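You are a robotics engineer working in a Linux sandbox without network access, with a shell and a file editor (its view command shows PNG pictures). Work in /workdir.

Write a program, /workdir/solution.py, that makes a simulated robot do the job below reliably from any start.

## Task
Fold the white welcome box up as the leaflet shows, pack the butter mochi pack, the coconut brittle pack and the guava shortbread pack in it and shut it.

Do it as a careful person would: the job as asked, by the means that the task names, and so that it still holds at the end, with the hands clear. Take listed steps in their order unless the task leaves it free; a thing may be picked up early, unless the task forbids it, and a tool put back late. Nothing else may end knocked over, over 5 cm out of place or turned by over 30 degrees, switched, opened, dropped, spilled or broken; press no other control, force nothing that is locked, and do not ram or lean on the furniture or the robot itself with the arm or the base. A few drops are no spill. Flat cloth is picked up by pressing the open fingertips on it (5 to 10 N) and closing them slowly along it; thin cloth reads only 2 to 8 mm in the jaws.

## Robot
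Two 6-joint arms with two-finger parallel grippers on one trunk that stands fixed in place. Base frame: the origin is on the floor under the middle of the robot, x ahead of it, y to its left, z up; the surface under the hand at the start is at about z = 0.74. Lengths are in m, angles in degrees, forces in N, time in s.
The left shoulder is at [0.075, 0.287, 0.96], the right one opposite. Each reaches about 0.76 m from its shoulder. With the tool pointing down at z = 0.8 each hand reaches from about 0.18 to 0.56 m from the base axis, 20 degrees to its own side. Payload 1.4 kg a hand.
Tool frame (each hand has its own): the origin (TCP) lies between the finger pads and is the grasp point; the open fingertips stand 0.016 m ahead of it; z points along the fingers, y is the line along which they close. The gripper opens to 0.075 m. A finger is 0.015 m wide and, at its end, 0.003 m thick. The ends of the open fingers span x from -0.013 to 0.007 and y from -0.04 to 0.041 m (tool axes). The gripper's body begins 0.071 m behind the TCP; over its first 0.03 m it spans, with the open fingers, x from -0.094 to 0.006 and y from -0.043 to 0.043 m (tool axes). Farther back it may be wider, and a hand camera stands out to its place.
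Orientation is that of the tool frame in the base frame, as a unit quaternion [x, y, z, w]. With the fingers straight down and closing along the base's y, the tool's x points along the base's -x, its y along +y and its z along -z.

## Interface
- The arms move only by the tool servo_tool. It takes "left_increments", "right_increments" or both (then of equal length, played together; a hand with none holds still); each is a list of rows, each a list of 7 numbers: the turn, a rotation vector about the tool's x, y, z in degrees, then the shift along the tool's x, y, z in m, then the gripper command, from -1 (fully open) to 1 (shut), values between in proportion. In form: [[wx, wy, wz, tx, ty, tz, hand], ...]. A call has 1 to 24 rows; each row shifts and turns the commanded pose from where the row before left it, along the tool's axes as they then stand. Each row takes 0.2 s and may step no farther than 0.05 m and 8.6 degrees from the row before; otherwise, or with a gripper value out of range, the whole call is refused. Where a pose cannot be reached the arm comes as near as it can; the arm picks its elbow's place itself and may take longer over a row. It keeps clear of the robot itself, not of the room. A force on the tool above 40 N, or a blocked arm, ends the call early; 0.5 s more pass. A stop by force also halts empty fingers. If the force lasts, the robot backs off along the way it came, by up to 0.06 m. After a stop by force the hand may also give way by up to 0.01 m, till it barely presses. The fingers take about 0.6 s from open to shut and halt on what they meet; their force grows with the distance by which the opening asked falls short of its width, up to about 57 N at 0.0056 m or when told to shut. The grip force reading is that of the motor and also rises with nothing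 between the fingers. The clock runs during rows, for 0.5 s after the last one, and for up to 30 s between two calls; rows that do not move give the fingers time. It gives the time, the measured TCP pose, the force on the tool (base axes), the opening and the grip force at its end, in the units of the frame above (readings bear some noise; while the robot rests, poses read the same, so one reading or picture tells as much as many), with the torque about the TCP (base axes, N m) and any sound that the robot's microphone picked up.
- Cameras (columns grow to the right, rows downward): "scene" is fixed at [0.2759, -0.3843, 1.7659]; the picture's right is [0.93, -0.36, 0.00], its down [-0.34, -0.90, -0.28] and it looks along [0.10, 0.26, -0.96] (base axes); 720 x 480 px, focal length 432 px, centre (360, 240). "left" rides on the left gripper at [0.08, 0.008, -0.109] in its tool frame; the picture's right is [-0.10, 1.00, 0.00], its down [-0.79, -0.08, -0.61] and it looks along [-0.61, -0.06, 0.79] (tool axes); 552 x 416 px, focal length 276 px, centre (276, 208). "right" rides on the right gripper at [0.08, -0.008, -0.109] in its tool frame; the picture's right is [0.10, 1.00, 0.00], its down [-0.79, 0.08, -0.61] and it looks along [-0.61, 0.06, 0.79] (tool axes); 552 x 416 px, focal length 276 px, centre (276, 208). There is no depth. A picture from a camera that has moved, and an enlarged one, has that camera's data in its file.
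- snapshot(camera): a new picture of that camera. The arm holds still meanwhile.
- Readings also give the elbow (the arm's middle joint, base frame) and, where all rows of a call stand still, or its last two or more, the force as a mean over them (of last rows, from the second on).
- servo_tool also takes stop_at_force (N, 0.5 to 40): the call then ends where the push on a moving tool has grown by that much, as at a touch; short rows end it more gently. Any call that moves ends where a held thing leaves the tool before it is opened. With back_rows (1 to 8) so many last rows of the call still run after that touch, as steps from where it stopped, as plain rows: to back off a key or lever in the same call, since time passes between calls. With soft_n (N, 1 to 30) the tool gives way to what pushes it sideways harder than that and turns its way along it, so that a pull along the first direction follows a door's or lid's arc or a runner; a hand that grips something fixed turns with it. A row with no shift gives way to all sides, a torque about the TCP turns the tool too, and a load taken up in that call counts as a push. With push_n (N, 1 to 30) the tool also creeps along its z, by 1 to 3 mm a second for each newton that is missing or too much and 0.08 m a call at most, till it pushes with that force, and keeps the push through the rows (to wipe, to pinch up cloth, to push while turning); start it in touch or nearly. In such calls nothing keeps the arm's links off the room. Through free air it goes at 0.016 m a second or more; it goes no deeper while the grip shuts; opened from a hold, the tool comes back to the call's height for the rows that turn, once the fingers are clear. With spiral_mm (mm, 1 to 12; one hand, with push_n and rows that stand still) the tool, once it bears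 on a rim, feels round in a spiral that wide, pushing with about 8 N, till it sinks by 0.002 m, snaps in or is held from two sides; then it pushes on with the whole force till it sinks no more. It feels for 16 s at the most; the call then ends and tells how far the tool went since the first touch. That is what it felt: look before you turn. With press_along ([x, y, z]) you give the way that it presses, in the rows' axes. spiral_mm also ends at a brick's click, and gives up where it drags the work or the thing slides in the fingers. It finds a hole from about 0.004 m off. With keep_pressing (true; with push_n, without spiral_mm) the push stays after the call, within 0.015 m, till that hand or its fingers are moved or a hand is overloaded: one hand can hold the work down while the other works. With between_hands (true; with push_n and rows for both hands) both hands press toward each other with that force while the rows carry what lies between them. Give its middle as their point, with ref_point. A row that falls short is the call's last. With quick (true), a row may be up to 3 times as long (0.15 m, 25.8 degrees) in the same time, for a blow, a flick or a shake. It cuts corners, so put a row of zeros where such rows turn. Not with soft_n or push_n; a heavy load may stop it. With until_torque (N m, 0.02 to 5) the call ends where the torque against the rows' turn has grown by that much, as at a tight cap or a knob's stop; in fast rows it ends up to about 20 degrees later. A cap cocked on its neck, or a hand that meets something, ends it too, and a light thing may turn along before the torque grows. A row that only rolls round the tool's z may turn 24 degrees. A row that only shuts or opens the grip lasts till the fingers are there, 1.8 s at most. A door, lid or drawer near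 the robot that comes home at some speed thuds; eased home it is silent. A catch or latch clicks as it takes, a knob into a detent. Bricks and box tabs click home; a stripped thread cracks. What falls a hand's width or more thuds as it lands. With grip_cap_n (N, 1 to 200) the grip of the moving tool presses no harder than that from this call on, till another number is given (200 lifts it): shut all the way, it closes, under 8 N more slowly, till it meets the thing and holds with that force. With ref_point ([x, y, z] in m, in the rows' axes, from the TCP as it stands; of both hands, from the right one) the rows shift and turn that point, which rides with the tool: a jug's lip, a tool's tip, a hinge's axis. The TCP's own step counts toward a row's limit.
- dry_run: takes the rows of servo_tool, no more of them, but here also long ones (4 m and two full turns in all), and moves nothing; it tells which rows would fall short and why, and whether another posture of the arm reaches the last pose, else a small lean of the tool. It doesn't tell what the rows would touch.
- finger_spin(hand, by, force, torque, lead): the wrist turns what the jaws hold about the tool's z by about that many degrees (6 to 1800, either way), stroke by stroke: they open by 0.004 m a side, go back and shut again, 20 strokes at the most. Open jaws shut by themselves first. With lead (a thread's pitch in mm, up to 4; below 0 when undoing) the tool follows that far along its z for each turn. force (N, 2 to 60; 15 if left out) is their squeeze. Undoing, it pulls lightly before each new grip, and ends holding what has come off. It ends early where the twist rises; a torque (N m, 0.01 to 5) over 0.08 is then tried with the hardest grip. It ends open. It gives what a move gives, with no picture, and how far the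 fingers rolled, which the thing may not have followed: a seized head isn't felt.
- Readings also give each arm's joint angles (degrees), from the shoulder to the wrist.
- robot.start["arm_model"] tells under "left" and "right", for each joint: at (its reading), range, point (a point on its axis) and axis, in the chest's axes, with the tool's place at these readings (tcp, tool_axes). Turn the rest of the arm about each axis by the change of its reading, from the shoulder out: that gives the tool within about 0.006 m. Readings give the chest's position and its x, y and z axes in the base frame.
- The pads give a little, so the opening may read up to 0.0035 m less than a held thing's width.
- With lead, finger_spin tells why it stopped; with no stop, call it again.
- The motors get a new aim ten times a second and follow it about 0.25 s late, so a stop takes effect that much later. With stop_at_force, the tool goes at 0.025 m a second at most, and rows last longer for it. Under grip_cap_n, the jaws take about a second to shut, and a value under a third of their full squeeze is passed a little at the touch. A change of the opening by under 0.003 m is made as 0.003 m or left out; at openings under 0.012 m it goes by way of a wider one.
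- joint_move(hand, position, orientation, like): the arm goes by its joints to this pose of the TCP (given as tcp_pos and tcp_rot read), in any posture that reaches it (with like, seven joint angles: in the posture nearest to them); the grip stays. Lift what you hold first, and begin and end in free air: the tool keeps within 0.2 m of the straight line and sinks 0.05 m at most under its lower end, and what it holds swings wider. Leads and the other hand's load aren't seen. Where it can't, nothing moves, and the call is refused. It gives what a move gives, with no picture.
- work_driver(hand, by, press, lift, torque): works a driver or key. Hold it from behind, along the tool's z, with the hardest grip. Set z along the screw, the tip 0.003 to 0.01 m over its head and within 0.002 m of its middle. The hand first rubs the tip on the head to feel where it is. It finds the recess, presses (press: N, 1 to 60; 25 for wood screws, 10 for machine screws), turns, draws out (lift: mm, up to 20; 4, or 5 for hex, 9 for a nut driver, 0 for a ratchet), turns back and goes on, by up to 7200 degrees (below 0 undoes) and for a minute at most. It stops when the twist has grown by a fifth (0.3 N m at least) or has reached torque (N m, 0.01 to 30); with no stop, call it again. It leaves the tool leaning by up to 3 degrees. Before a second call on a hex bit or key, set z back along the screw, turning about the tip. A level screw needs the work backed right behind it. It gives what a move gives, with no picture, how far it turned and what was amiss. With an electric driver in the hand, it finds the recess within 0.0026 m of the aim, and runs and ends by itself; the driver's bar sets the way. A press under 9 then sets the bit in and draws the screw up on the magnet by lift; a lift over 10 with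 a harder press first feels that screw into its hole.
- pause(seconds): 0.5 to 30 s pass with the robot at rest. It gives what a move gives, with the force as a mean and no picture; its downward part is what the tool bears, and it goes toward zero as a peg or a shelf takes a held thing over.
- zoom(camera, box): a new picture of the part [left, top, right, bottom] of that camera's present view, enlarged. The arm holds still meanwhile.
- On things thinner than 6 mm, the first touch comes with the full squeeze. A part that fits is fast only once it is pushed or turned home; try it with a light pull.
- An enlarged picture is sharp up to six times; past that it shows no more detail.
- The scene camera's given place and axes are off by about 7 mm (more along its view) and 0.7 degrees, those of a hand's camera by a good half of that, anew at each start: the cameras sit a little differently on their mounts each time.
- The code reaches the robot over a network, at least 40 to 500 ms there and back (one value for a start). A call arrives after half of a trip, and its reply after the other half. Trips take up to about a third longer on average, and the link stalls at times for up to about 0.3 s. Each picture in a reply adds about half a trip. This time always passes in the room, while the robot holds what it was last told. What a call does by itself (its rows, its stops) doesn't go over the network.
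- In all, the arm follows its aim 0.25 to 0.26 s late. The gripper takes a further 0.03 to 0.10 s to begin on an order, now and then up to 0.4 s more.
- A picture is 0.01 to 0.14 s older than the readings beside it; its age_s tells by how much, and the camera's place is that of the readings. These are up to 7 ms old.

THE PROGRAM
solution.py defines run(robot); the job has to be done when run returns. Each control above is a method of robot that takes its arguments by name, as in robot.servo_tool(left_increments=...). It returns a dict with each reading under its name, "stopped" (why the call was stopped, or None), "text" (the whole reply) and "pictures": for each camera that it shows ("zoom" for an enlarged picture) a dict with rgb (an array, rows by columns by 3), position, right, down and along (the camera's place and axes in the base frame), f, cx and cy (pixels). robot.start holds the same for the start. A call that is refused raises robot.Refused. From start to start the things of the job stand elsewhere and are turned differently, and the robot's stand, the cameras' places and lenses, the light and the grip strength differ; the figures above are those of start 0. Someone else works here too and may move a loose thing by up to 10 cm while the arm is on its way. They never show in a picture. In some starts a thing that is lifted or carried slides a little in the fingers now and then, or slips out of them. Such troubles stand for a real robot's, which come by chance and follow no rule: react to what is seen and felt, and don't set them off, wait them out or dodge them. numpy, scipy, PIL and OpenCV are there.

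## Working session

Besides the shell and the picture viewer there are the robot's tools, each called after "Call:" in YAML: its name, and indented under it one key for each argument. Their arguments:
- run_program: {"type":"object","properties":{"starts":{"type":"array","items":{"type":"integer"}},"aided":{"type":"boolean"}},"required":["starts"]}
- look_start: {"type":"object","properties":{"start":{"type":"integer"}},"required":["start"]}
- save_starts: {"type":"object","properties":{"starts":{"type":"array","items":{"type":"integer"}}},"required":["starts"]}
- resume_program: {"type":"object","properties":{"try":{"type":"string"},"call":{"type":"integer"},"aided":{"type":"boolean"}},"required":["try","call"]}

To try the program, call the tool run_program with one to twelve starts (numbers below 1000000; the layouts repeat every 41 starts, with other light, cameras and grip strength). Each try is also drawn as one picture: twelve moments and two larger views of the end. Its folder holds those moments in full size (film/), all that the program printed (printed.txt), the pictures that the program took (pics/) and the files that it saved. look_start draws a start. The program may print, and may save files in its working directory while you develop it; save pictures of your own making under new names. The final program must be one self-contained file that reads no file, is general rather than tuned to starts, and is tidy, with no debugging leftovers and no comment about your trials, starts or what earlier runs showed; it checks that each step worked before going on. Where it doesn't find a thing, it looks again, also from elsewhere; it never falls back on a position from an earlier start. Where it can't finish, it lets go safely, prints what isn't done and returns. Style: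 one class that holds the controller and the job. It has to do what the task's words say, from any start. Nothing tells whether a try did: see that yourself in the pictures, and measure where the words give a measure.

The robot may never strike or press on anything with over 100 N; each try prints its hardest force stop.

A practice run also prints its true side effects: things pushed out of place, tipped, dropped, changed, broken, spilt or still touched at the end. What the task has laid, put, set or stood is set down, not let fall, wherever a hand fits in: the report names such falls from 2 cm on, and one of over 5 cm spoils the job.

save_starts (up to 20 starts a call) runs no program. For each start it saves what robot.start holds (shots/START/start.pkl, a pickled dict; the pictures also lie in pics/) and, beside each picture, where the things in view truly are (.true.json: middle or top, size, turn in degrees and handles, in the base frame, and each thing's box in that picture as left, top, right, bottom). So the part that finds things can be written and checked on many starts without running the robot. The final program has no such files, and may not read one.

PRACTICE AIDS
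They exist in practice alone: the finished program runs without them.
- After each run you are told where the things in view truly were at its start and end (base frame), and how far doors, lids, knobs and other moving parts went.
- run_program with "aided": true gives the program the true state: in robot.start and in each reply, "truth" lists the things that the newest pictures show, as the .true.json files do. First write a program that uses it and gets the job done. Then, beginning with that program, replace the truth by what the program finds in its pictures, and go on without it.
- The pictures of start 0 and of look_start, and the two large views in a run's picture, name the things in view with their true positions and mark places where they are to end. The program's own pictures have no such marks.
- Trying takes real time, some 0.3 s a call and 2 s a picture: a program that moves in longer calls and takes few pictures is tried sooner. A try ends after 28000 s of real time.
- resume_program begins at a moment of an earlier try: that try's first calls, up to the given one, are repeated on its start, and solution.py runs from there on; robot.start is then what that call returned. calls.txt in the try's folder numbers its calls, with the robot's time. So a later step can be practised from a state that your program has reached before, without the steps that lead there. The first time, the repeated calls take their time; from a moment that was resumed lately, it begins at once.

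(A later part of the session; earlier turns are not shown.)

```bash
cd /workdir/dev; cat eyes.py
```

```text
"""Fold the welcome box, pack the three packs in it and shut it."""
import cv2
import numpy as np
from scipy.optimize import least_squares
from scipy.spatial.transform import Rotation

HANDS = ("left", "right")
UP = np.array([0.0, 0.0, 1.0])
MM = 0.001
TABLE = 0.74
CARD = 3.0                       # thickness of the card, mm
TIP = 0.016                      # the fingertips stand this far ahead of the TCP
JOINTS = [0, 1, 3, 4, 5, 6]      # the readings that belong to real joints
STIFFNESS = np.array([350.0, 400.0, 300.0, 20.0, 22.0, 20.0])   # N m per radian

# Creases of the blank in its own frame (mm; y from the front wall to the lid):
# parent panel, a point on the crease, direction to the free edge, depth of the panel.
CREASES = {
    "right side": ("base", (86.5, 0), (1, 0), 47.5),
    "left side": ("base", (-86.5, 0), (-1, 0), 47.5),
    "right front ear": ("right side", (110, -88.3), (0, -1), 60),
    "left front ear": ("left side", (-110, -88.3), (0, -1), 60),
    "right back ear": ("right side", (110, 88.3), (0, 1), 55),
    "left back ear": ("left side", (-110, 88.3), (0, 1), 55),
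    "front wall": ("base", (0, -91.5), (0, -1), 48.2),
    "wall top": ("front wall", (0, -139.7), (0, -1), 6.7),
    "inner wall": ("wall top", (0, -146.4), (0, -1), 46),
    "back wall": ("base", (0, 91.5), (0, 1), 48.1),
    "lid": ("back wall", (0, 139.6), (0, 1), 172.7),
    "right lid wing": ("lid", (82.2, 225), (1, 0), 39.4),
    "left lid wing": ("lid", (-82.2, 225), (-1, 0), 39.4),
    "lid flap": ("lid", (0, 312.3), (0, 1), 39.4),
}
PANELS = ["base", *CREASES]

# Corners of the panels and of the slots on the blank's right half; the left half mirrors them.
CORNERS = {
    "base": [(86.5, -91.5), (86.5, 91.5)],
    "side": [(86.5, -88.3), (134, -88.3), (134, 88.3), (86.5, 88.3)],
    "front ear": [(89.5, -88.3), (89.5, -148.2), (122, -148.2), (131.8, -128.5), (131.8, -88.3)],
    "back ear": [(89.5, 88.3), (131.8, 88.3), (131.8, 123.5), (122, 143.2), (89.5, 143.2)],
    "front wall": [(86.5, -139.7), (86.5, -91.5)],
    "wall top": [(83.7, -146.4), (83.7, -139.7)],
    "inner wall": [(30.5, -192.5), (30.5, -195.5), (64.5, -195.5), (64.5, -192.5), (80.7, -192.5), (83.7, -146.4)],
    "back wall": [(86.5, 91.5), (86.5, 139.6)],
    "lid": [(82.2, 139.6), (82.2, 312.3)],
    "lid wing": [(82.2, 145.5), (90.5, 148), (99.5, 155.2), (109.5, 167.7), (121.6, 190), (121.6, 290), (82.2, 305)],
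    "lid flap": [(77, 312.3), (65.7, 351.8)],
    "slot": [(28.8, -87.7), (28.8, -82.7), (65.8, -82.7), (65.8, -87.7)],
}


# -------------------------------------------------------------------- geometry

def unit(v):
    return np.asarray(v, float) / np.linalg.norm(v)


def spin(vector):
    """The rotation for a rotation vector in degrees."""
    return cv2.Rodrigues(np.radians(np.asarray(vector, float)))[0]


def spin_of(rot):
    return np.degrees(Rotation.from_matrix(rot).as_rotvec())


def turn(axis, degrees):
    return spin(unit(axis) * degrees)


def frame(z, x):
    """The orientation with this z axis and its x axis as near to x as can be."""
    z = unit(z)
    x = unit(x - z * (z @ x))
    return np.stack([x, np.cross(z, x), z], 1)


def sin(degrees):
    return np.sin(np.radians(degrees))


def cos(degrees):
    return np.cos(np.radians(degrees))


def wrap(degrees):
    return (degrees + 180) % 360 - 180


def outline(name):
    side, _, rest = name.partition(" ")
    if side in HANDS:
        corners = np.array(CORNERS[rest], float)
        return corners if side == "right" else corners[::-1] * [-1, 1]
    half = np.array(CORNERS[name], float)
    return np.vstack([half, half[::-1] * [-1, 1]])


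def chain(name):
    """The creases between the base and this panel."""
    return [] if name == "base" else chain(CREASES[name][0]) + [name]


def layout(shape):
    """Rotation and shift (mm, base frame) of each panel for a shape: x, y, yaw and the angles of the creases."""
    poses = {"base": (turn(UP, shape[2]), np.r_[shape[:2], TABLE / MM])}
    for (name, (parent, point, outward, _)), angle in zip(CREASES.items(), shape[3:]):
        rot, shift = poses[parent]
        fold, hinge = turn((outward[1], -outward[0], 0), angle), np.array([*point, CARD / 2])
        poses[name] = rot @ fold, shift + rot @ (hinge - fold @ hinge)
    return np.array([pose[0] for pose in poses.values()]), np.array([pose[1] for pose in poses.values()])


def rim_points(gap=5.0):
    """Points along the rims of the panels: their panel, place, way out of the card and crease (-1: a cut edge)."""
    rows = []
    for name, corners in [(name, outline(name)) for name in PANELS] + [("base", outline(h + " slot")) for h in HANDS]:
        hinges = [(k, *crease[1:3]) for k, (child, crease) in enumerate(CREASES.items()) if name in (child, crease[0])]
        for a, b in zip(corners, np.roll(corners, -1, 0)):
            count, out = int(np.linalg.norm(b - a) / gap), unit([b[1] - a[1], a[0] - b[0]])
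            for i in range(count):
                point = a + (b - a) * (i + 0.5) / count
                on = [k for k, pin, way in hinges if abs((point - pin) @ way) < 0.5 and abs(out @ way) > 0.99]
                rows.append((PANELS.index(name), *point + 0.35 * out, *out, max(on + [-1])))
    rows = np.array(rows, float)
    return rows[:, 0].astype(int), rows[:, 1:3], rows[:, 3:5], rows[:, 5].astype(int)


def hull_lines(name):
    hull = cv2.convexHull(outline(name).astype(np.float32))[:, 0].astype(float)
    out = np.array([unit((b[1] - a[1], a[0] - b[0])) for a, b in zip(hull, np.roll(hull, -1, 0))])
    return out, np.sum(out * hull, 1)


RIM_PANEL, RIM_PLACE, RIM_OUT, RIM_CREASE = rim_points()
HULLS = [hull_lines(name) for name in PANELS]
CARRIED = np.array([[crease in chain(name) for crease in CREASES] for name in PANELS])


# -------------------------------------------------------------------- pictures (lengths in mm)

def make_view(picture, gripper):
    """A picture's brightness and blueness, the parts of it that the dark robot hides, and its camera."""
    rgb = cv2.GaussianBlur(np.array(picture["rgb"], np.float32), (0, 0), 0.8) + 6
    light, blue = np.log(rgb.mean(2)), np.log(2 * rgb[..., 2] / (rgb[..., 0] + rgb[..., 1]))
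    dark = (light < np.percentile(light, 85) - 0.9).astype(np.uint8)
    blind = cv2.dilate(cv2.morphologyEx(dark, cv2.MORPH_OPEN, np.ones((7, 7))), np.ones((3, 3)))
    if gripper:
        blind[300:] = 1
    axes = np.array([picture[key] for key in ("right", "down", "along")]).T
    return dict(rgb=rgb, light=light, blue=blue, blind=blind, f=float(picture["f"]),
                middle=np.array([picture["cx"], picture["cy"]]) - 0.5,
                eye=np.array(picture["position"]) / MM, rot=Rotation.from_matrix(axes).as_matrix())


def displaced(view, error):
    """The view with its camera shifted and turned about its pivot."""
    rot = spin(error[3:])
    return {**view, "eye": view["pivot"] + error[:3] + rot @ (view["eye"] - view["pivot"]),
            "rot": rot @ view["rot"], "pivot": view["pivot"] + error[:3]}


def pixels(view, points):
    local = (points - view["eye"]) @ view["rot"]
    return view["middle"] + view["f"] * local[..., :2] / np.maximum(local[..., 2:], 1)


def sample(image, at, outside=None):
    at = at.astype(np.float32)
    if outside is None:
        return cv2.remap(image, at[..., 0], at[..., 1], cv2.INTER_LINEAR, borderMode=cv2.BORDER_REPLICATE)
    return cv2.remap(image, at[..., 0], at[..., 1], cv2.INTER_NEAREST, borderValue=outside)


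def crossings(rots, shifts, eye, points):
    """For each panel and point: how far beyond the point the line of sight meets the panel (nan: nowhere)."""
    beyond = np.full((len(rots), len(points)), np.nan)
    length = np.linalg.norm(points - eye, axis=1)
    for k, (rot, shift, (out, limit)) in enumerate(zip(rots, shifts, HULLS)):
        start, ray = (eye - shift) @ rot, (points - eye) @ rot
        share = (CARD * (start[2] > CARD / 2) - start[2]) / (ray[:, 2] + 1e-9)
        inside = np.all((start[:2] + share[:, None] * ray[:, :2]) @ out.T < limit, 1) & (share > 0)
        beyond[k, inside] = ((share - 1) * length)[inside]
    return beyond


def rims(view, shape, panels=None, anywhere=False):
    """The rim points of these panels that no other panel hides, with their places and normals in the picture."""
    rots, shifts = layout(shape)
    inner = np.einsum("ki,ki->k", view["eye"] - shifts, rots[:, :, 2]) > CARD / 2
    wanted = (RIM_CREASE < 0) | (shape[3:][RIM_CREASE] > 35) & ~inner[RIM_PANEL]
    index = np.flatnonzero(wanted & (True if panels is None else panels[RIM_PANEL]))
    own = RIM_PANEL[index]
    points = np.einsum("nij,nj->ni", rots[own], np.c_[RIM_PLACE[index], CARD * inner[own]]) + shifts[own]
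    out = np.einsum("nij,nj->ni", rots[own][:, :, :2], RIM_OUT[index])
    at = pixels(view, points)
    tangent = pixels(view, points + np.cross(rots[own][:, :, 2], out)) - at
    scale = np.linalg.norm(tangent, axis=1) + 1e-9
    normal = tangent[:, ::-1] * [1, -1] / scale[:, None]
    facing = np.sum(normal * (pixels(view, points + out) - at), 1)
    rim = dict(panel=own, points=points, at=at, normal=normal * np.sign(facing)[:, None], weight=np.minimum(scale, 1))
    keep = ((points - view["eye"]) @ view["rot"][:, 2] > 30) & (np.abs(facing) > 0.05 * scale)
    if not anywhere:
        keep &= np.all((at > 4) & (at < np.array(view["blind"].shape[::-1]) - 5), 1)
        keep[keep] = view["blind"][tuple((at - 4 * rim["normal"])[keep].round().astype(int).T[::-1])] == 0
    rim = {key: value[keep] for key, value in rim.items()}
    others = np.arange(len(PANELS))[:, None] != rim["panel"]
    beside = rim["points"] + 2 * rim["normal"] @ view["rot"][:, :2].T
    rim["backed"] = np.any(others & (crossings(rots, shifts, view["eye"], beside) > -4), 0)
    keep = ~np.any(others & (crossings(rots, shifts, view["eye"], rim["points"]) < -1), 0)
    return {key: value[keep] for key, value in rim.items()}


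def rim_likeness(light, blue, backed):
    """How plainly these steps in brightness and blueness show the white card's rim; 1 is just plain."""
    return np.maximum(blue, 0) / 0.03 + np.where(backed, np.abs(light), np.maximum(light, -0.3 * light)) / 0.1


def squash(likeness):
    return likeness ** 2 / (1 + likeness ** 2)


def matches(view, rim, reach):
    """For each rim point: how many pixels outward the picture shows a rim, and how well that fits (0 to 1)."""
    offsets, normal = np.arange(-reach, reach + 0.1, 0.5), rim["normal"][:, None]
    if not len(normal):
        return np.zeros(0), np.zeros(0)
    grid = rim["at"][:, None] + normal * offsets[:, None]
    steps = [sum(sign * sample(view[channel], grid + side * normal[..., ::-1] * [1, -1] - 1.2 * sign * normal)
                 for side in (-2, 0, 2) for sign in (1, -1)) / 3 for channel in ("light", "blue")]
    likeness = rim_likeness(*steps, rim["backed"][:, None])
    peak = (likeness >= np.roll(likeness, 1, 1)) & (likeness > np.roll(likeness, -1, 1)) & (abs(offsets) < reach)
    peak &= sample(view["blind"], grid - 4 * normal, 1) == 0
    merit = squash(likeness) * peak * np.exp(-0.5 * (offsets / (0.6 * reach)) ** 2)
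    return offsets[merit.argmax(1)], merit.max(1)


def agreement(view, shape, panels=None):
    """How many rim points of these panels the picture bears out, and how many are in view."""
    rim = rims(view, shape, panels)
    return matches(view, rim, 4)[1] @ rim["weight"], rim["weight"].sum()


def slopes(view, shape, rim):
    """Pixels across each rim point per unit of the shape, and per unit of the camera's error."""
    rots, shifts = layout(shape)
    points = rim["points"]
    local = (points - view["eye"]) @ view["rot"]
    pull = np.c_[rim["normal"], -np.sum(rim["normal"] * local[:, :2], 1) / local[:, 2]]
    pull = view["f"] * pull / local[:, 2:] @ view["rot"].T
    axes = np.einsum("kij,kj->ki", rots[1:], [(c[2][1], -c[2][0], 0) for c in CREASES.values()])
    pins = np.einsum("kij,kj->ki", rots[1:], [(*c[1], CARD / 2) for c in CREASES.values()]) + shifts[1:]
    folds = np.einsum("nki,ni->nk", np.cross(axes, points[:, None] - pins), pull) * CARRIED[rim["panel"]]
    yaw = np.sum(np.cross(UP, points - shifts[0]) * pull, 1)
    return np.c_[pull[:, :2], np.radians(np.c_[yaw, folds]), -pull, np.radians(np.cross(pull, points - view["pivot"]))]


def refine(view, shape, spread, reaches=(8, 6, 4, 3, 3), panels=None):
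    """Moves the box and the camera, each within its spread, till the rims lie on those in the picture.

    Gives the shape, the view with its camera put right, and the information matrix of both."""
    prior, stiffness = np.r_[shape, np.zeros(6)], np.r_[spread, view["spread"]] ** -2.0
    x = prior.copy()
    for reach in reaches:
        seen = displaced(view, x[-6:])
        rim = rims(seen, x[:-6], panels)
        rows, (gaps, merit) = slopes(seen, x[:-6], rim), matches(seen, rim, reach)
        step, width = np.zeros(len(x)), reach / 2
        for _ in range(6):
            trust = 0.3 * merit ** 2 * rim["weight"] / (1 + ((gaps - rows @ step) / width) ** 2) ** 2
            information = np.diag(stiffness) + rows.T @ (rows * trust[:, None])
            step = np.linalg.solve(information, stiffness * (prior - x) + rows.T @ (trust * gaps))
            width = max(1.2, 0.7 * width)
        x += step
    return x[:-6], displaced(view, x[-6:]), information


def rim_maps(view, slack):
    """For 16 directions: how much each pixel, give or take the slack, looks like a rim that faces that way."""
    light, blue = (np.stack(np.gradient(view[channel])[::-1], -1) * -2.4 for channel in ("light", "blue"))
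    maps, blind = [], cv2.dilate(view["blind"], np.ones((7, 7)))
    for angle in np.arange(16) * 22.5:
        normal, tangent = np.float32([cos(angle), sin(angle)]), np.float32([-sin(angle), cos(angle)])
        likeness = (rim_likeness(light @ normal, blue @ normal, False)
                    - 1.5 * rim_likeness(light @ tangent, np.abs(blue @ tangent), True))
        score = squash(np.maximum(cv2.blur(likeness, (3, 3)), 0)) * (blind == 0)
        score = cv2.blur(cv2.dilate(score, np.ones((2 * slack + 1,) * 2)), (slack | 1,) * 2)
        score -= np.where(blind, score, cv2.blur(score, (41, 41)))
        maps.append(np.pad(score[1:-1, 1:-1], 1))
    return np.array(maps)


def search(view, shape, reach, swing, gap, panels=None, count=3):
    """The best few shapes among those with the box shifted and turned this far, tried on a grid."""
    xs, ys = (np.arange(-r, r + 0.1, gap) for r in np.broadcast_to(reach, 2))
    grid = np.stack(np.meshgrid(xs, ys, [0.0], indexing="ij"), -1).reshape(-1, 3)
    yaws = shape[2] + np.linspace(-swing, swing, 2 * int(np.ceil(swing / (0.4 * gap))) + 1)
    scores = np.zeros((len(yaws), len(grid)))
    maps = rim_maps(view, int(np.ceil(0.5 * gap * view["f"] / np.linalg.norm(view["eye"] - [*shape[:2], TABLE / MM]))))
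    for score, yaw in zip(scores, yaws):
        rim = {key: value[::3] for key, value in rims(view, np.r_[shape[:2], yaw, shape[3:]], panels, True).items()}
        way = np.round(np.degrees(np.arctan2(*rim["normal"].T[::-1])) / 22.5).astype(int) % 16
        at = np.clip(pixels(view, rim["points"] + grid[:, None]), 0, np.array(maps.shape[:0:-1]) - 1).round().astype(int)
        score += maps[way, at[..., 1], at[..., 0]] @ rim["weight"]
    shapes = []
    for _ in range(count):
        i, k = np.unravel_index(scores.argmax(), scores.shape)
        shapes.append(np.r_[shape[:2] + grid[k, :2], yaws[i], shape[3:]])
        scores[max(i - 2, 0):i + 3, np.linalg.norm(grid - grid[k], axis=1) < 2.5 * gap] = -np.inf
    return shapes


def fingertip(light, near):
    """The pixel of the tip of the dark finger that points up the picture near this place."""
    x, y = np.round(near).astype(int)
    patch = cv2.resize(np.exp(light[y - 24:y + 26, x - 24:x + 25]), None, fx=4, fy=4, interpolation=cv2.INTER_CUBIC)
    level = (np.percentile(patch[-16:], 10) + np.median(patch[:80])) / 2
    label = cv2.connectedComponents((patch < level).astype(np.uint8))[1]
    rows, columns = np.nonzero(label == np.bincount(label[-1], label[-1] > 0).argmax())
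    return np.array([x - 24 + (columns[rows < rows.min() + 14].mean() - 1.5) / 4, y - 24 + (rows.min() - 2) / 4])
```

```bash
cd /workdir/dev; cat arms.py
```

```text
from eyes import *

# What may be amiss in an arm, as mean and spread: the joints' zeros (degrees), their sag (degrees per N m),
# and the shift (mm) and turn (degrees) of its camera on the mount.
FLAW_MEAN = np.r_[np.zeros(6), 0, 0.05, 0.12, 0.2, 0.6, 0, np.zeros(6)]
FLAW_SPREAD = np.r_[[1.5] * 6, 0.01, 0.03, 0.06, 0.2, 0.3, 0.01, [3] * 3, [0.35] * 3]
LEVEL = (0, 0)
FLAT = np.r_[10, 10, 4, [0.01] * len(CREASES)]


class Arms:
    def __init__(self, robot):
        self.robot = robot
        self.reading = robot.start
        chest = np.array(robot.start["chest position"])
        self.arms, self.flaws, self.mounts = {}, {}, {}
        for hand in HANDS:
            model = robot.start["arm_model"][hand]
            axes = np.array(model["axis"])[JOINTS]
            self.arms[hand] = dict(
                at=np.radians(np.array(model["at"])[JOINTS]),
                range=np.radians(np.array(model["range"])[JOINTS]),
                point=np.array(model["point"])[JOINTS] + chest,
                axis=axes / np.linalg.norm(axes, axis=1)[:, None],
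                tcp=np.array(model["tcp"]) + chest,
                rot=Rotation.from_matrix(np.array(model["tool_axes"]).T).as_matrix())
            self.flaws[hand] = FLAW_MEAN.copy()
            view, (p, rot) = make_view(robot.start["pictures"][hand], True), self.read(hand)
            self.mounts[hand] = rot.T @ (view["eye"] - p / MM), rot.T @ view["rot"]
        self.sent = {hand: self.read(hand) for hand in HANDS}
        self.command = {hand: self.pose(hand) for hand in HANDS}
        self.opening = {hand: 75.0 for hand in HANDS}
        self.shape = np.r_[450.0, -150.0, 180.0, np.zeros(len(CREASES))]
        self.heard = ""

    # ---------------------------------------------------------------- the arms

    def read(self, hand):
        return (np.array(self.reading[hand + "_tcp_pos"]),
                Rotation.from_quat(self.reading[hand + "_tcp_rot"]).as_matrix())

    def pose(self, hand):
        """Where the tool truly is."""
        (p, rot), (shift, twist) = self.read(hand), self.error(hand, self.joints(hand))
        return p + shift, twist @ rot

    def joints(self, hand):
        return np.radians(np.array(self.reading[hand + "_joint angles"])[JOINTS])

    def width(self, hand):
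        return self.reading[hand + "_grip_width"] / MM

    def force(self, hand):
        return np.array(self.reading[hand + "_force"])

    def shoulder(self, hand):
        return self.arms[hand]["point"][0] * [1, 1, 0]

    def forward(self, hand, q):
        """Place and orientation of the tool, and a point on each joint's axis with that axis."""
        arm = self.arms[hand]
        rot, shift, points, axes = np.eye(3), np.zeros(3), [], []
        for point, axis, angle in zip(arm["point"], arm["axis"], q - arm["at"]):
            points.append(rot @ point + shift)
            axes.append(rot @ axis)
            rot = rot @ cv2.Rodrigues(axis * angle)[0]
            shift = points[-1] - rot @ point
        return rot @ arm["tcp"] + shift, rot @ arm["rot"], np.array(points), np.array(axes)

    def error(self, hand, q, flaws=None):
        """The shift and the turn from where the tool is read to where it is, at these joint angles."""
        flaws = self.flaws[hand] if flaws is None else flaws
        p, rot, points, axes = self.forward(hand, q)
        masses = [(1, 1.0, (points[1] + points[2]) / 2), (2, 1.3, 0.7 * points[2] + 0.3 * points[3]),
                  (3, 0.4, points[3]), (4, 0.4, points[4]), (5, 0.8, p - 0.1 * rot[:, 2])]
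        torque = sum(9.8 * mass * np.sum(np.cross(UP, at - points) * axes, 1) * (np.arange(6) <= joint)
                     for joint, mass, at in masses)
        true, true_rot, _, _ = self.forward(hand, q + np.radians(flaws[:6] + flaws[6:12] * torque))
        return true - p, true_rot @ rot.T

    def inverse(self, hand, p, rot, q=None):
        """Joint angles for a pose, and how far inside their ranges they are (below 0: out of reach)."""
        arm = self.arms[hand]
        low, high = arm["range"].T
        offset = np.radians(self.flaws[hand][:6])
        if q is None:
            out = p - 0.2 * rot[:, 2] - self.shoulder(hand)
            q = np.r_[np.arctan2(out[1], out[0]), np.radians([30, 100, 60, 90, 0])]
            q[0] *= np.sign(arm["axis"][0, 2])
            _, now_rot, _, axes = self.forward(hand, q)
            twist = now_rot.T @ rot
            q[5] = np.arctan2(twist[1, 0] - twist[0, 1], twist[0, 0] + twist[1, 1]) * (axes[5] @ now_rot[:, 2])
        for _ in range(30):
            now, now_rot, points, axes = self.forward(hand, q + offset)
            error = np.r_[p - now, 0.2 * np.radians(spin_of(rot @ now_rot.T))]
            if np.linalg.norm(error) < 1e-4:
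                return q, np.degrees(np.minimum(q - low, high - q).min())
            jacobian = np.vstack([np.cross(axes, now - points).T, 0.2 * axes.T])
            step = jacobian.T @ np.linalg.solve(jacobian @ jacobian.T + 1e-4 * np.eye(6), error)
            q = np.clip(q + step * min(1, 0.4 / np.abs(step).max()), low, high)
        return q, -np.linalg.norm(error) / MM

    def room(self, hand, poses):
        """The least margin of the joints along these poses, in degrees."""
        q, least = None, 180
        for pose in poses:
            q, margin = self.inverse(hand, pose[0], pose[1], q)
            least = min(least, margin)
        return least

    def within_reach(self, hand, p, rot, seed=None):
        """The place nearest to p, toward the shoulder, that the tool can take, with its joint angles."""
        back = unit((self.shoulder(hand) - p) * [1, 1, 0])
        for nearer in np.arange(0, 0.12, 0.012):
            q, margin = self.inverse(hand, p + back * nearer, rot, seed)
            if margin > 3:
                return p + back * nearer, q
        return p, self.inverse(hand, p, rot, seed)[0]

    def eased(self, hand, tip, rot, margin=8, most=64):
        """This orientation, pointed away from the shoulder as far as the arm needs to bring the fingertips there."""
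        axis = np.cross(tip - self.shoulder(hand), UP)
        for more in range(0, most, 4):
            tilted = turn(axis, more) @ rot
            if self.inverse(hand, tip - tilted[:, 2] * TIP, tilted)[1] > margin:
                break
        return tilted

    def bearing(self, hand, p, rot, force, at=None):
        """The command that makes the soft arm push with this force while the tool is at (p, rot)."""
        q, _ = self.inverse(hand, p, rot, self.joints(hand))
        now, now_rot, points, axes = self.forward(hand, q)
        at = p + rot[:, 2] * TIP if at is None else at
        torque = np.cross(axes, at + now - p - points) @ force
        bent, bent_rot, _, _ = self.forward(hand, q + torque * (1 / STIFFNESS + np.radians(self.flaws[hand][6:12])))
        return p + bent - now, bent_rot @ now_rot.T @ rot

    def rows(self, hand, way, step, sweep, count):
        """The rows that take the tool through these true poses, each with the opening to have on the way there."""
        p0, rot0 = self.sent[hand]
        q, rows = self.joints(hand), []
        for p, rot, *opening in way:
            self.command[hand] = p, rot
            if opening:
                self.opening[hand] = float(np.clip(opening[0], 0, 75))
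            q, _ = self.inverse(hand, p, rot, q)
            shift, twist = self.error(hand, q)
            p, rot = p - shift, twist.T @ rot
            angles = spin_of(rot0.T @ rot)
            n = int(max(count, np.ceil(np.linalg.norm(p - p0) / step), np.ceil(np.linalg.norm(angles) / sweep)))
            for i in range(n):
                here = rot0 @ spin(angles * i / n)
                rows.append([float(v) for v in (*angles / n, *here.T @ (p - p0) / n, 1 - self.opening[hand] / 37.5)])
            p0, rot0 = p, rot
        self.sent[hand] = p0, rot0
        return rows

    def move(self, hand, way, step=0.03, sweep=7.0, count=1, **options):
        """Runs a hand through a list of (place, orientation[, opening]); False if it fell short."""
        rows = self.rows(hand, way, step, sweep, count)
        for first in range(0, len(rows), 24):
            self.reading = self.robot.servo_tool(**{hand + "_increments": rows[first:first + 24]}, **options)
            self.heard += "".join(line for line in self.reading["text"].splitlines() if "heard" in line)
            if self.reading["stopped"] or hand + " hand out of reach" in self.reading["text"]:
                self.sent[hand], self.command[hand] = self.read(hand), self.pose(hand)
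                return False
        return True

    def shift(self, hand, by, **options):
        p, rot = self.command[hand]
        return self.move(hand, [(p + by, rot)], **options)

    def jaws(self, hand, opening, **options):
        return self.move(hand, [(*self.command[hand], opening)], **options)

    def wait(self, seconds):
        self.reading = self.robot.pause(seconds=seconds)

    def follow(self, hand, way, name=None, tries=1, limit=14, sink=3, **options):
        """Goes through the poses one by one and makes up for the soft arm's lag as it goes."""
        lag = self.command[hand][0] - self.pose(hand)[0]
        for p, rot, *opening in way:
            for _ in range(tries):
                lag = np.clip(lag / MM, [-limit, -limit, -sink], [limit, limit, 12]) * MM
                self.move(hand, [(p + lag, rot, *opening)], **{"step": 0.012, **options})
                miss = p - self.pose(hand)[0]
                lag += 0.9 * miss
                if np.linalg.norm(miss) < 1.5 * MM:
                    break
            self.trace(name, miss, hand)

    def raised(self, hand, p, rot, height):
        """The pose over this one with the fingertips at that height or more, and its joint angles."""
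        tip = p + rot[:, 2] * TIP
        tip[2] = max(tip[2], height)
        rot = self.eased(hand, tip, rot, 7, 32)
        p, q = self.within_reach(hand, tip - rot[:, 2] * TIP, rot)
        return p, rot, q

    def travel(self, hand, p, rot, opening, height=0.845):
        """Goes up to a free height, across with the wrist turning the way it can, and down to the pose."""
        for _ in range(3):
            p0, rot0 = self.pose(hand)
            self.sent[hand] = self.sent[hand] if np.linalg.norm(self.command[hand][0] - p0) < 0.03 else self.read(hand)
            start, start_rot, q0 = self.raised(hand, p0, rot0, height)
            end, end_rot, q1 = self.raised(hand, p, rot, height)
            n = int(max(1, np.ceil(np.degrees(np.abs(q1 - q0).max()) / 12)))
            way = [(start, start_rot)]
            for s in np.arange(1, n) / n:
                between = self.raised(hand, start + s * (end - start), self.forward(hand, q0 + s * (q1 - q0))[1], 0)
                way.append((*between[:2], opening))
            way.append((end, end_rot, opening))
            way += [(p + unit(end - p + UP * MM) * min(left * MM, np.linalg.norm(end - p)), rot) for left in (26, 14, 6, 0)]
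            if self.move(hand, way, step=0.035, sweep=8, grip_cap_n=200):
                return True
        return False

    def touch(self, hand, depth=16, step=1.2):
        """Lowers the hand till it bears on something; gives the TCP's height at the first touch."""
        for _ in range(int(depth / step)):
            self.shift(hand, -UP * step * MM)
            if self.force(hand)[2] > 8:
                return self.pose(hand)[0][2] + 0.2 * MM * (self.force(hand)[2] - 3)
        raise RuntimeError("the %s hand found nothing under it" % hand)

    def lift(self, hand, by=60):
        """Takes the load off a pressing hand where it stands, then raises it."""
        p, rot = self.pose(hand)
        top, _ = self.within_reach(hand, p + UP * by * MM, rot, self.joints(hand))
        self.move(hand, [(p + UP * 2 * MM, rot), (p + UP * 8 * MM, rot), (top, rot)], count=2)

    def park(self, hand, height=0.845):
        side = 1 if hand == "left" else -1
        self.travel(hand, np.array([0.25, side * 0.42, 0.97]), frame(-UP, np.array([-1.0, -side * 0.5, 0])), 75, height)

    # ---------------------------------------------------------------- the box's frame

    def axes(self):
        return turn(UP, self.shape[2])

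    def at(self, x, y, z=0.0):
        """A point of the box's frame (mm) in the base frame."""
        return UP * TABLE + (np.r_[self.shape[:2], 0] + self.axes() @ [x, y, z]) * MM

    def along(self, x, y, z=0.0):
        return self.axes() @ unit([x, y, z])

    def angle(self, name):
        return self.shape[2 + PANELS.index(name)]

    def bent(self, angles):
        """The present shape with these creases at other angles."""
        shape = self.shape.copy()
        for name, angle in angles.items():
            shape[2 + PANELS.index(name)] = angle
        return shape

    def panel(self, name, angle=None):
        """A panel's crease point and its unit vectors: to the free edge, along the crease, out of its inner face."""
        _, point, outward, _ = CREASES[name]
        rot, shift = (part[PANELS.index(name)] for part in layout(self.bent({} if angle is None else {name: angle})))
        out = rot @ [*outward, 0]
        return (rot @ [*point, CARD / 2] + shift) * MM, out, np.cross(out, rot[:, 2]), rot[:, 2]

    # ---------------------------------------------------------------- seeing

    def camera(self, hand, tool, q, flaws):
        """Place (mm) and axes of a hand's camera, and the true TCP, from the tool's pose as it is read."""
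        shift, twist = self.error(hand, q, flaws)
        p, rot = (tool[0] + shift) / MM, twist @ tool[1]
        eye, axes = self.mounts[hand]
        return dict(eye=p + rot @ (eye + flaws[12:15]), rot=rot @ spin(flaws[15:]) @ axes, pivot=p)

    def view(self, hand):
        view = make_view(self.robot.snapshot(camera=hand)["pictures"][hand], True)
        eye, axes = self.mounts[hand]
        rot = view["rot"] @ axes.T
        view.update(hand=hand, tool=((view["eye"] - rot @ eye) * MM, rot), q=self.joints(hand),
                    spread=[0.3, 0.3, 1.2, 0.3, 0.3, 0.2])
        return {**view, **self.camera(hand, view["tool"], view["q"], self.flaws[hand])}

    def overview(self, middle, size):
        """The scene camera's enlarged view of the table around this point, this far to each side."""
        whole = make_view(self.robot.start["pictures"]["scene"], False)
        corners = pixels(whole, np.array([middle / MM + [x * size[0], y * size[1], 0] for x in (-1, 1) for y in (-1, 1)]))
        frame_size = np.array(whole["blind"].shape[::-1])
        half = frame_size * min(0.5, np.max(np.ptp(corners, axis=0) / frame_size) / 2)
        centre = np.clip((corners.max(0) + corners.min(0)) / 2, half, frame_size - half)
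        reply = self.robot.zoom(camera="scene", box=[int(v) for v in (*centre - half, *centre + half)])
        view = make_view(reply["pictures"]["zoom"], False)
        return {**view, "pivot": view["eye"], "spread": [0.1, 0.1, 8, 0.01, 0.01, 0.01]}

    def locate(self, view, tries, spread, panels=None, enough=0.62):
        """The shape that fits a view best, the view put right, and the share of the box's rims that it bears out.

        Each try is a tilt of the camera and a search (reach, swing, gap); they end once the share is enough."""
        best = -np.inf, self.shape.copy(), view, 0
        for tilt, *area in tries:
            tilted = displaced(view, np.r_[0, 0, 0, tilt, 0])
            for shape in search(tilted, self.shape, *area, panels) if area else [self.shape]:
                shape, seen, _ = refine(tilted, shape, spread, panels=panels)
                good, total = agreement(seen, shape, panels)
                if good - 0.4 * total > best[0]:
                    best = good - 0.4 * total, shape, seen, good / (total + 8)
            if best[3] > enough:
                break
        return best[1:]

    def find_blank(self):
        for hand in HANDS:
            self.park(hand)
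        view = self.overview(np.array([0.45, -0.2, TABLE]), (280, 480))
        self.shape, _, share = self.locate(view, [(LEVEL, (160, 240), 54, 8)], FLAT)
        self.note("blank", self.shape[:3], share)
        if share < 0.6:
            raise RuntimeError("the flat box is not to be seen")

    def fit(self, views, loose):
        """The box's shape in these views and the share of its rims borne out; loose creases may be at any angle."""
        unknown = [list(CREASES).index(name) for name in loose]
        spread = np.r_[10, 10, 4, np.where(self.shape[3:] > 5, 2.5, 1)]
        tries = [(LEVEL,), (LEVEL, 30, 10, 5), (LEVEL, 128, 36, 8)]
        sights = [self.locate(view, tries, spread, ~CARRIED[:, unknown].any(1)) for view in views]
        while unknown:
            k, angles, merits = unknown.pop(0), np.arange(-12, 150, 2), []
            panels = CARRIED[:, k] & ~CARRIED[:, unknown].any(1)
            for angle in angles:
                for shape, _, _ in sights:
                    shape[3 + k] = angle
                merits.append(sum(agreement(seen, shape, panels) @ np.array([1, -0.4]) for shape, seen, _ in sights))
            for shape, _, _ in sights:
                shape[3 + k] = angles[np.argmax(merits)]
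        return max(((shape, share) for shape, _, share in sights), key=lambda entry: entry[1])

    def look(self, hand, *loose, aside=None):
        """Finds the box in the hand's picture, and in a second one from this far aside."""
        views = [self.view(hand)]
        if aside is not None:
            p, rot = self.command[hand]
            self.hover(hand, p + aside, rot, self.opening[hand])
            views.append(self.view(hand))
        self.shape, share = self.fit(views, loose)

    def hover(self, hand, p, rot, opening, height=0.845):
        self.travel(hand, *self.raised(hand, p, rot, height)[:2], opening, height)

    def approach(self, hand, target, opening, height=0.845):
        """Goes over the pose that target() gives, looks at the box from there, and goes down to where it then is."""
        for _ in range(4):
            p, rot = target()[:2]
            self.hover(hand, p, rot, opening, height)
            self.look(hand)
            if np.linalg.norm(target()[0] - p) < 20 * MM:
                break
        p, rot = target()[:2]
        heights = [up * MM for up in (55, 45, 30, 15, 0) if not up or self.room(hand, [(p + UP * up * MM, rot)]) > 2]
        self.travel(hand, p + UP * heights[0], rot, opening, height)
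        self.follow(hand, [(p + UP * up, rot) for up in heights[1:]], "descent")

    def calibrate(self):
        """Looks at the flat blank with both hands from several postures, and finds what is amiss in the arms."""
        sights, tips = [], {}
        stations = {"right": [(40, 0, 110, 0, 0, 90), (0, -40, 60, 0, 0, 45), (60, -40, 170, -35, -20, 45),
                              (120, 200, 110, -35, 0, 45), (120, 40, 60, 0, 25, -45), (0, -40, 60, 20, 0, -45),
                              (60, -60, 110, -30, -15, -90), (120, 160, 60, -15, 25, -90)],
                    "left": [(60, -60, 110, 10, 10, 0), (120, -20, 110, -15, -15, 0), (170, -60, 60, 45, 25, 45),
                             (0, -40, 60, 45, -20, 45), (-40, -80, 60, -15, 25, 45), (170, -200, 170, -20, 25, 0),
                             (0, -200, 110, 45, 0, -90), (120, -40, 150, -15, 25, -90)]}
        for hand, spots in stations.items():
            lights = []
            for x, y, z, lean, pitch, roll in spots:
                upright = frame(-UP, turn(UP, roll) @ [-1, 0, 0])
                rot = self.eased(hand, self.at(x, y, z), spin([-lean, -pitch, 0]) @ upright)
                if self.inverse(hand, self.at(x, y, z), rot)[1] < 3:
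                    continue
                self.travel(hand, self.at(x, y, z) - rot[:, 2] * TIP, rot, 75)
                view = self.view(hand)
                lights.append(view["light"])
                view["spread"] = [0.3, 0.3, 8, 2.5, 2.5, 0.3]
                tilts = [LEVEL] + [(3 * cos(a), 3 * sin(a)) for a in range(0, 360, 60)]
                shape, seen, _ = self.locate(view, [(tilt, 54, 9, 6) for tilt in tilts], FLAT, enough=0.8)
                shape, seen, information = refine({**seen, "spread": [8, 8, 8, 3, 3, 3]}, shape, FLAT * 1e-4)
                good, total = agreement(seen, shape)
                self.note(hand, "%.2f %.2f %d" % (0, good / max(total, 1), total), shape[:3] - self.shape[:3])
                if good > 0.8 * total > 50:
                    scatter = np.linalg.inv(information[-6:, -6:]) + np.diag([0.5] * 3 + [0.1] * 3) ** 2
                    sights.append((seen, shape, np.linalg.inv(np.linalg.cholesky(scatter))))
                    tips[hand] = {**view, "light": np.percentile(lights, 70, axis=0)}
                    self.adjust(sights, tips if len(lights) > 2 else {})
            self.park(hand)
            if sum(seen["hand"] == hand for seen, _, _ in sights) < 3:
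                raise RuntimeError("the %s hand's camera cannot make out the box" % hand)

    def adjust(self, sights, tips):
        """Fits the arms' flaws and the blank's pose to where the cameras saw themselves and the fingertips."""
        corners = np.array([[5.5, -39.5, TIP / MM], [5.5, 39.5, TIP / MM]])

        def tip_pixels(hand, flaws):
            eye, axes = self.mounts[hand]
            return pixels({**tips[hand], "eye": eye + flaws[12:15], "rot": spin(flaws[15:]) @ axes}, corners)

        seen_tips = {hand: [fingertip(tips[hand]["light"], near) for near in tip_pixels(hand, FLAW_MEAN)] for hand in tips}

        def misfits(x):
            flaws = dict(zip(HANDS, x[3:].reshape(2, -1)))
            parts = [(x[:3] - self.shape[:3]) / [30, 30, 3]] + [(f - FLAW_MEAN) / FLAW_SPREAD for f in flaws.values()]
            parts += [np.ravel(tip_pixels(hand, flaws[hand]) - seen_tips[hand]) for hand in tips]
            for seen, shape, whiten in sights:
                camera = self.camera(seen["hand"], seen["tool"], seen["q"], flaws[seen["hand"]])
                rot = turn(UP, shape[2] - x[2])
                eye = rot @ (camera["eye"] - [*x[:2], 0]) + [*shape[:2], 0]
                twist = rot @ camera["rot"] @ seen["rot"].T
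                parts.append(whiten @ np.r_[eye + twist @ (seen["pivot"] - seen["eye"]) - seen["pivot"], spin_of(twist)])
            return np.concatenate(parts)

        fit = least_squares(misfits, np.r_[self.shape[:3], np.ravel([self.flaws[hand] for hand in HANDS])],
                            loss="soft_l1", f_scale=2, max_nfev=12)
        self.shape[:3] = fit.x[:3]
        self.flaws = dict(zip(HANDS, fit.x[3:].reshape(2, -1)))
        self.command = {hand: self.pose(hand) for hand in HANDS}
        self.fitted = fit

    def note(self, *words):
        pass

    def trace(self, name, miss, hand="right"):
        pass
```

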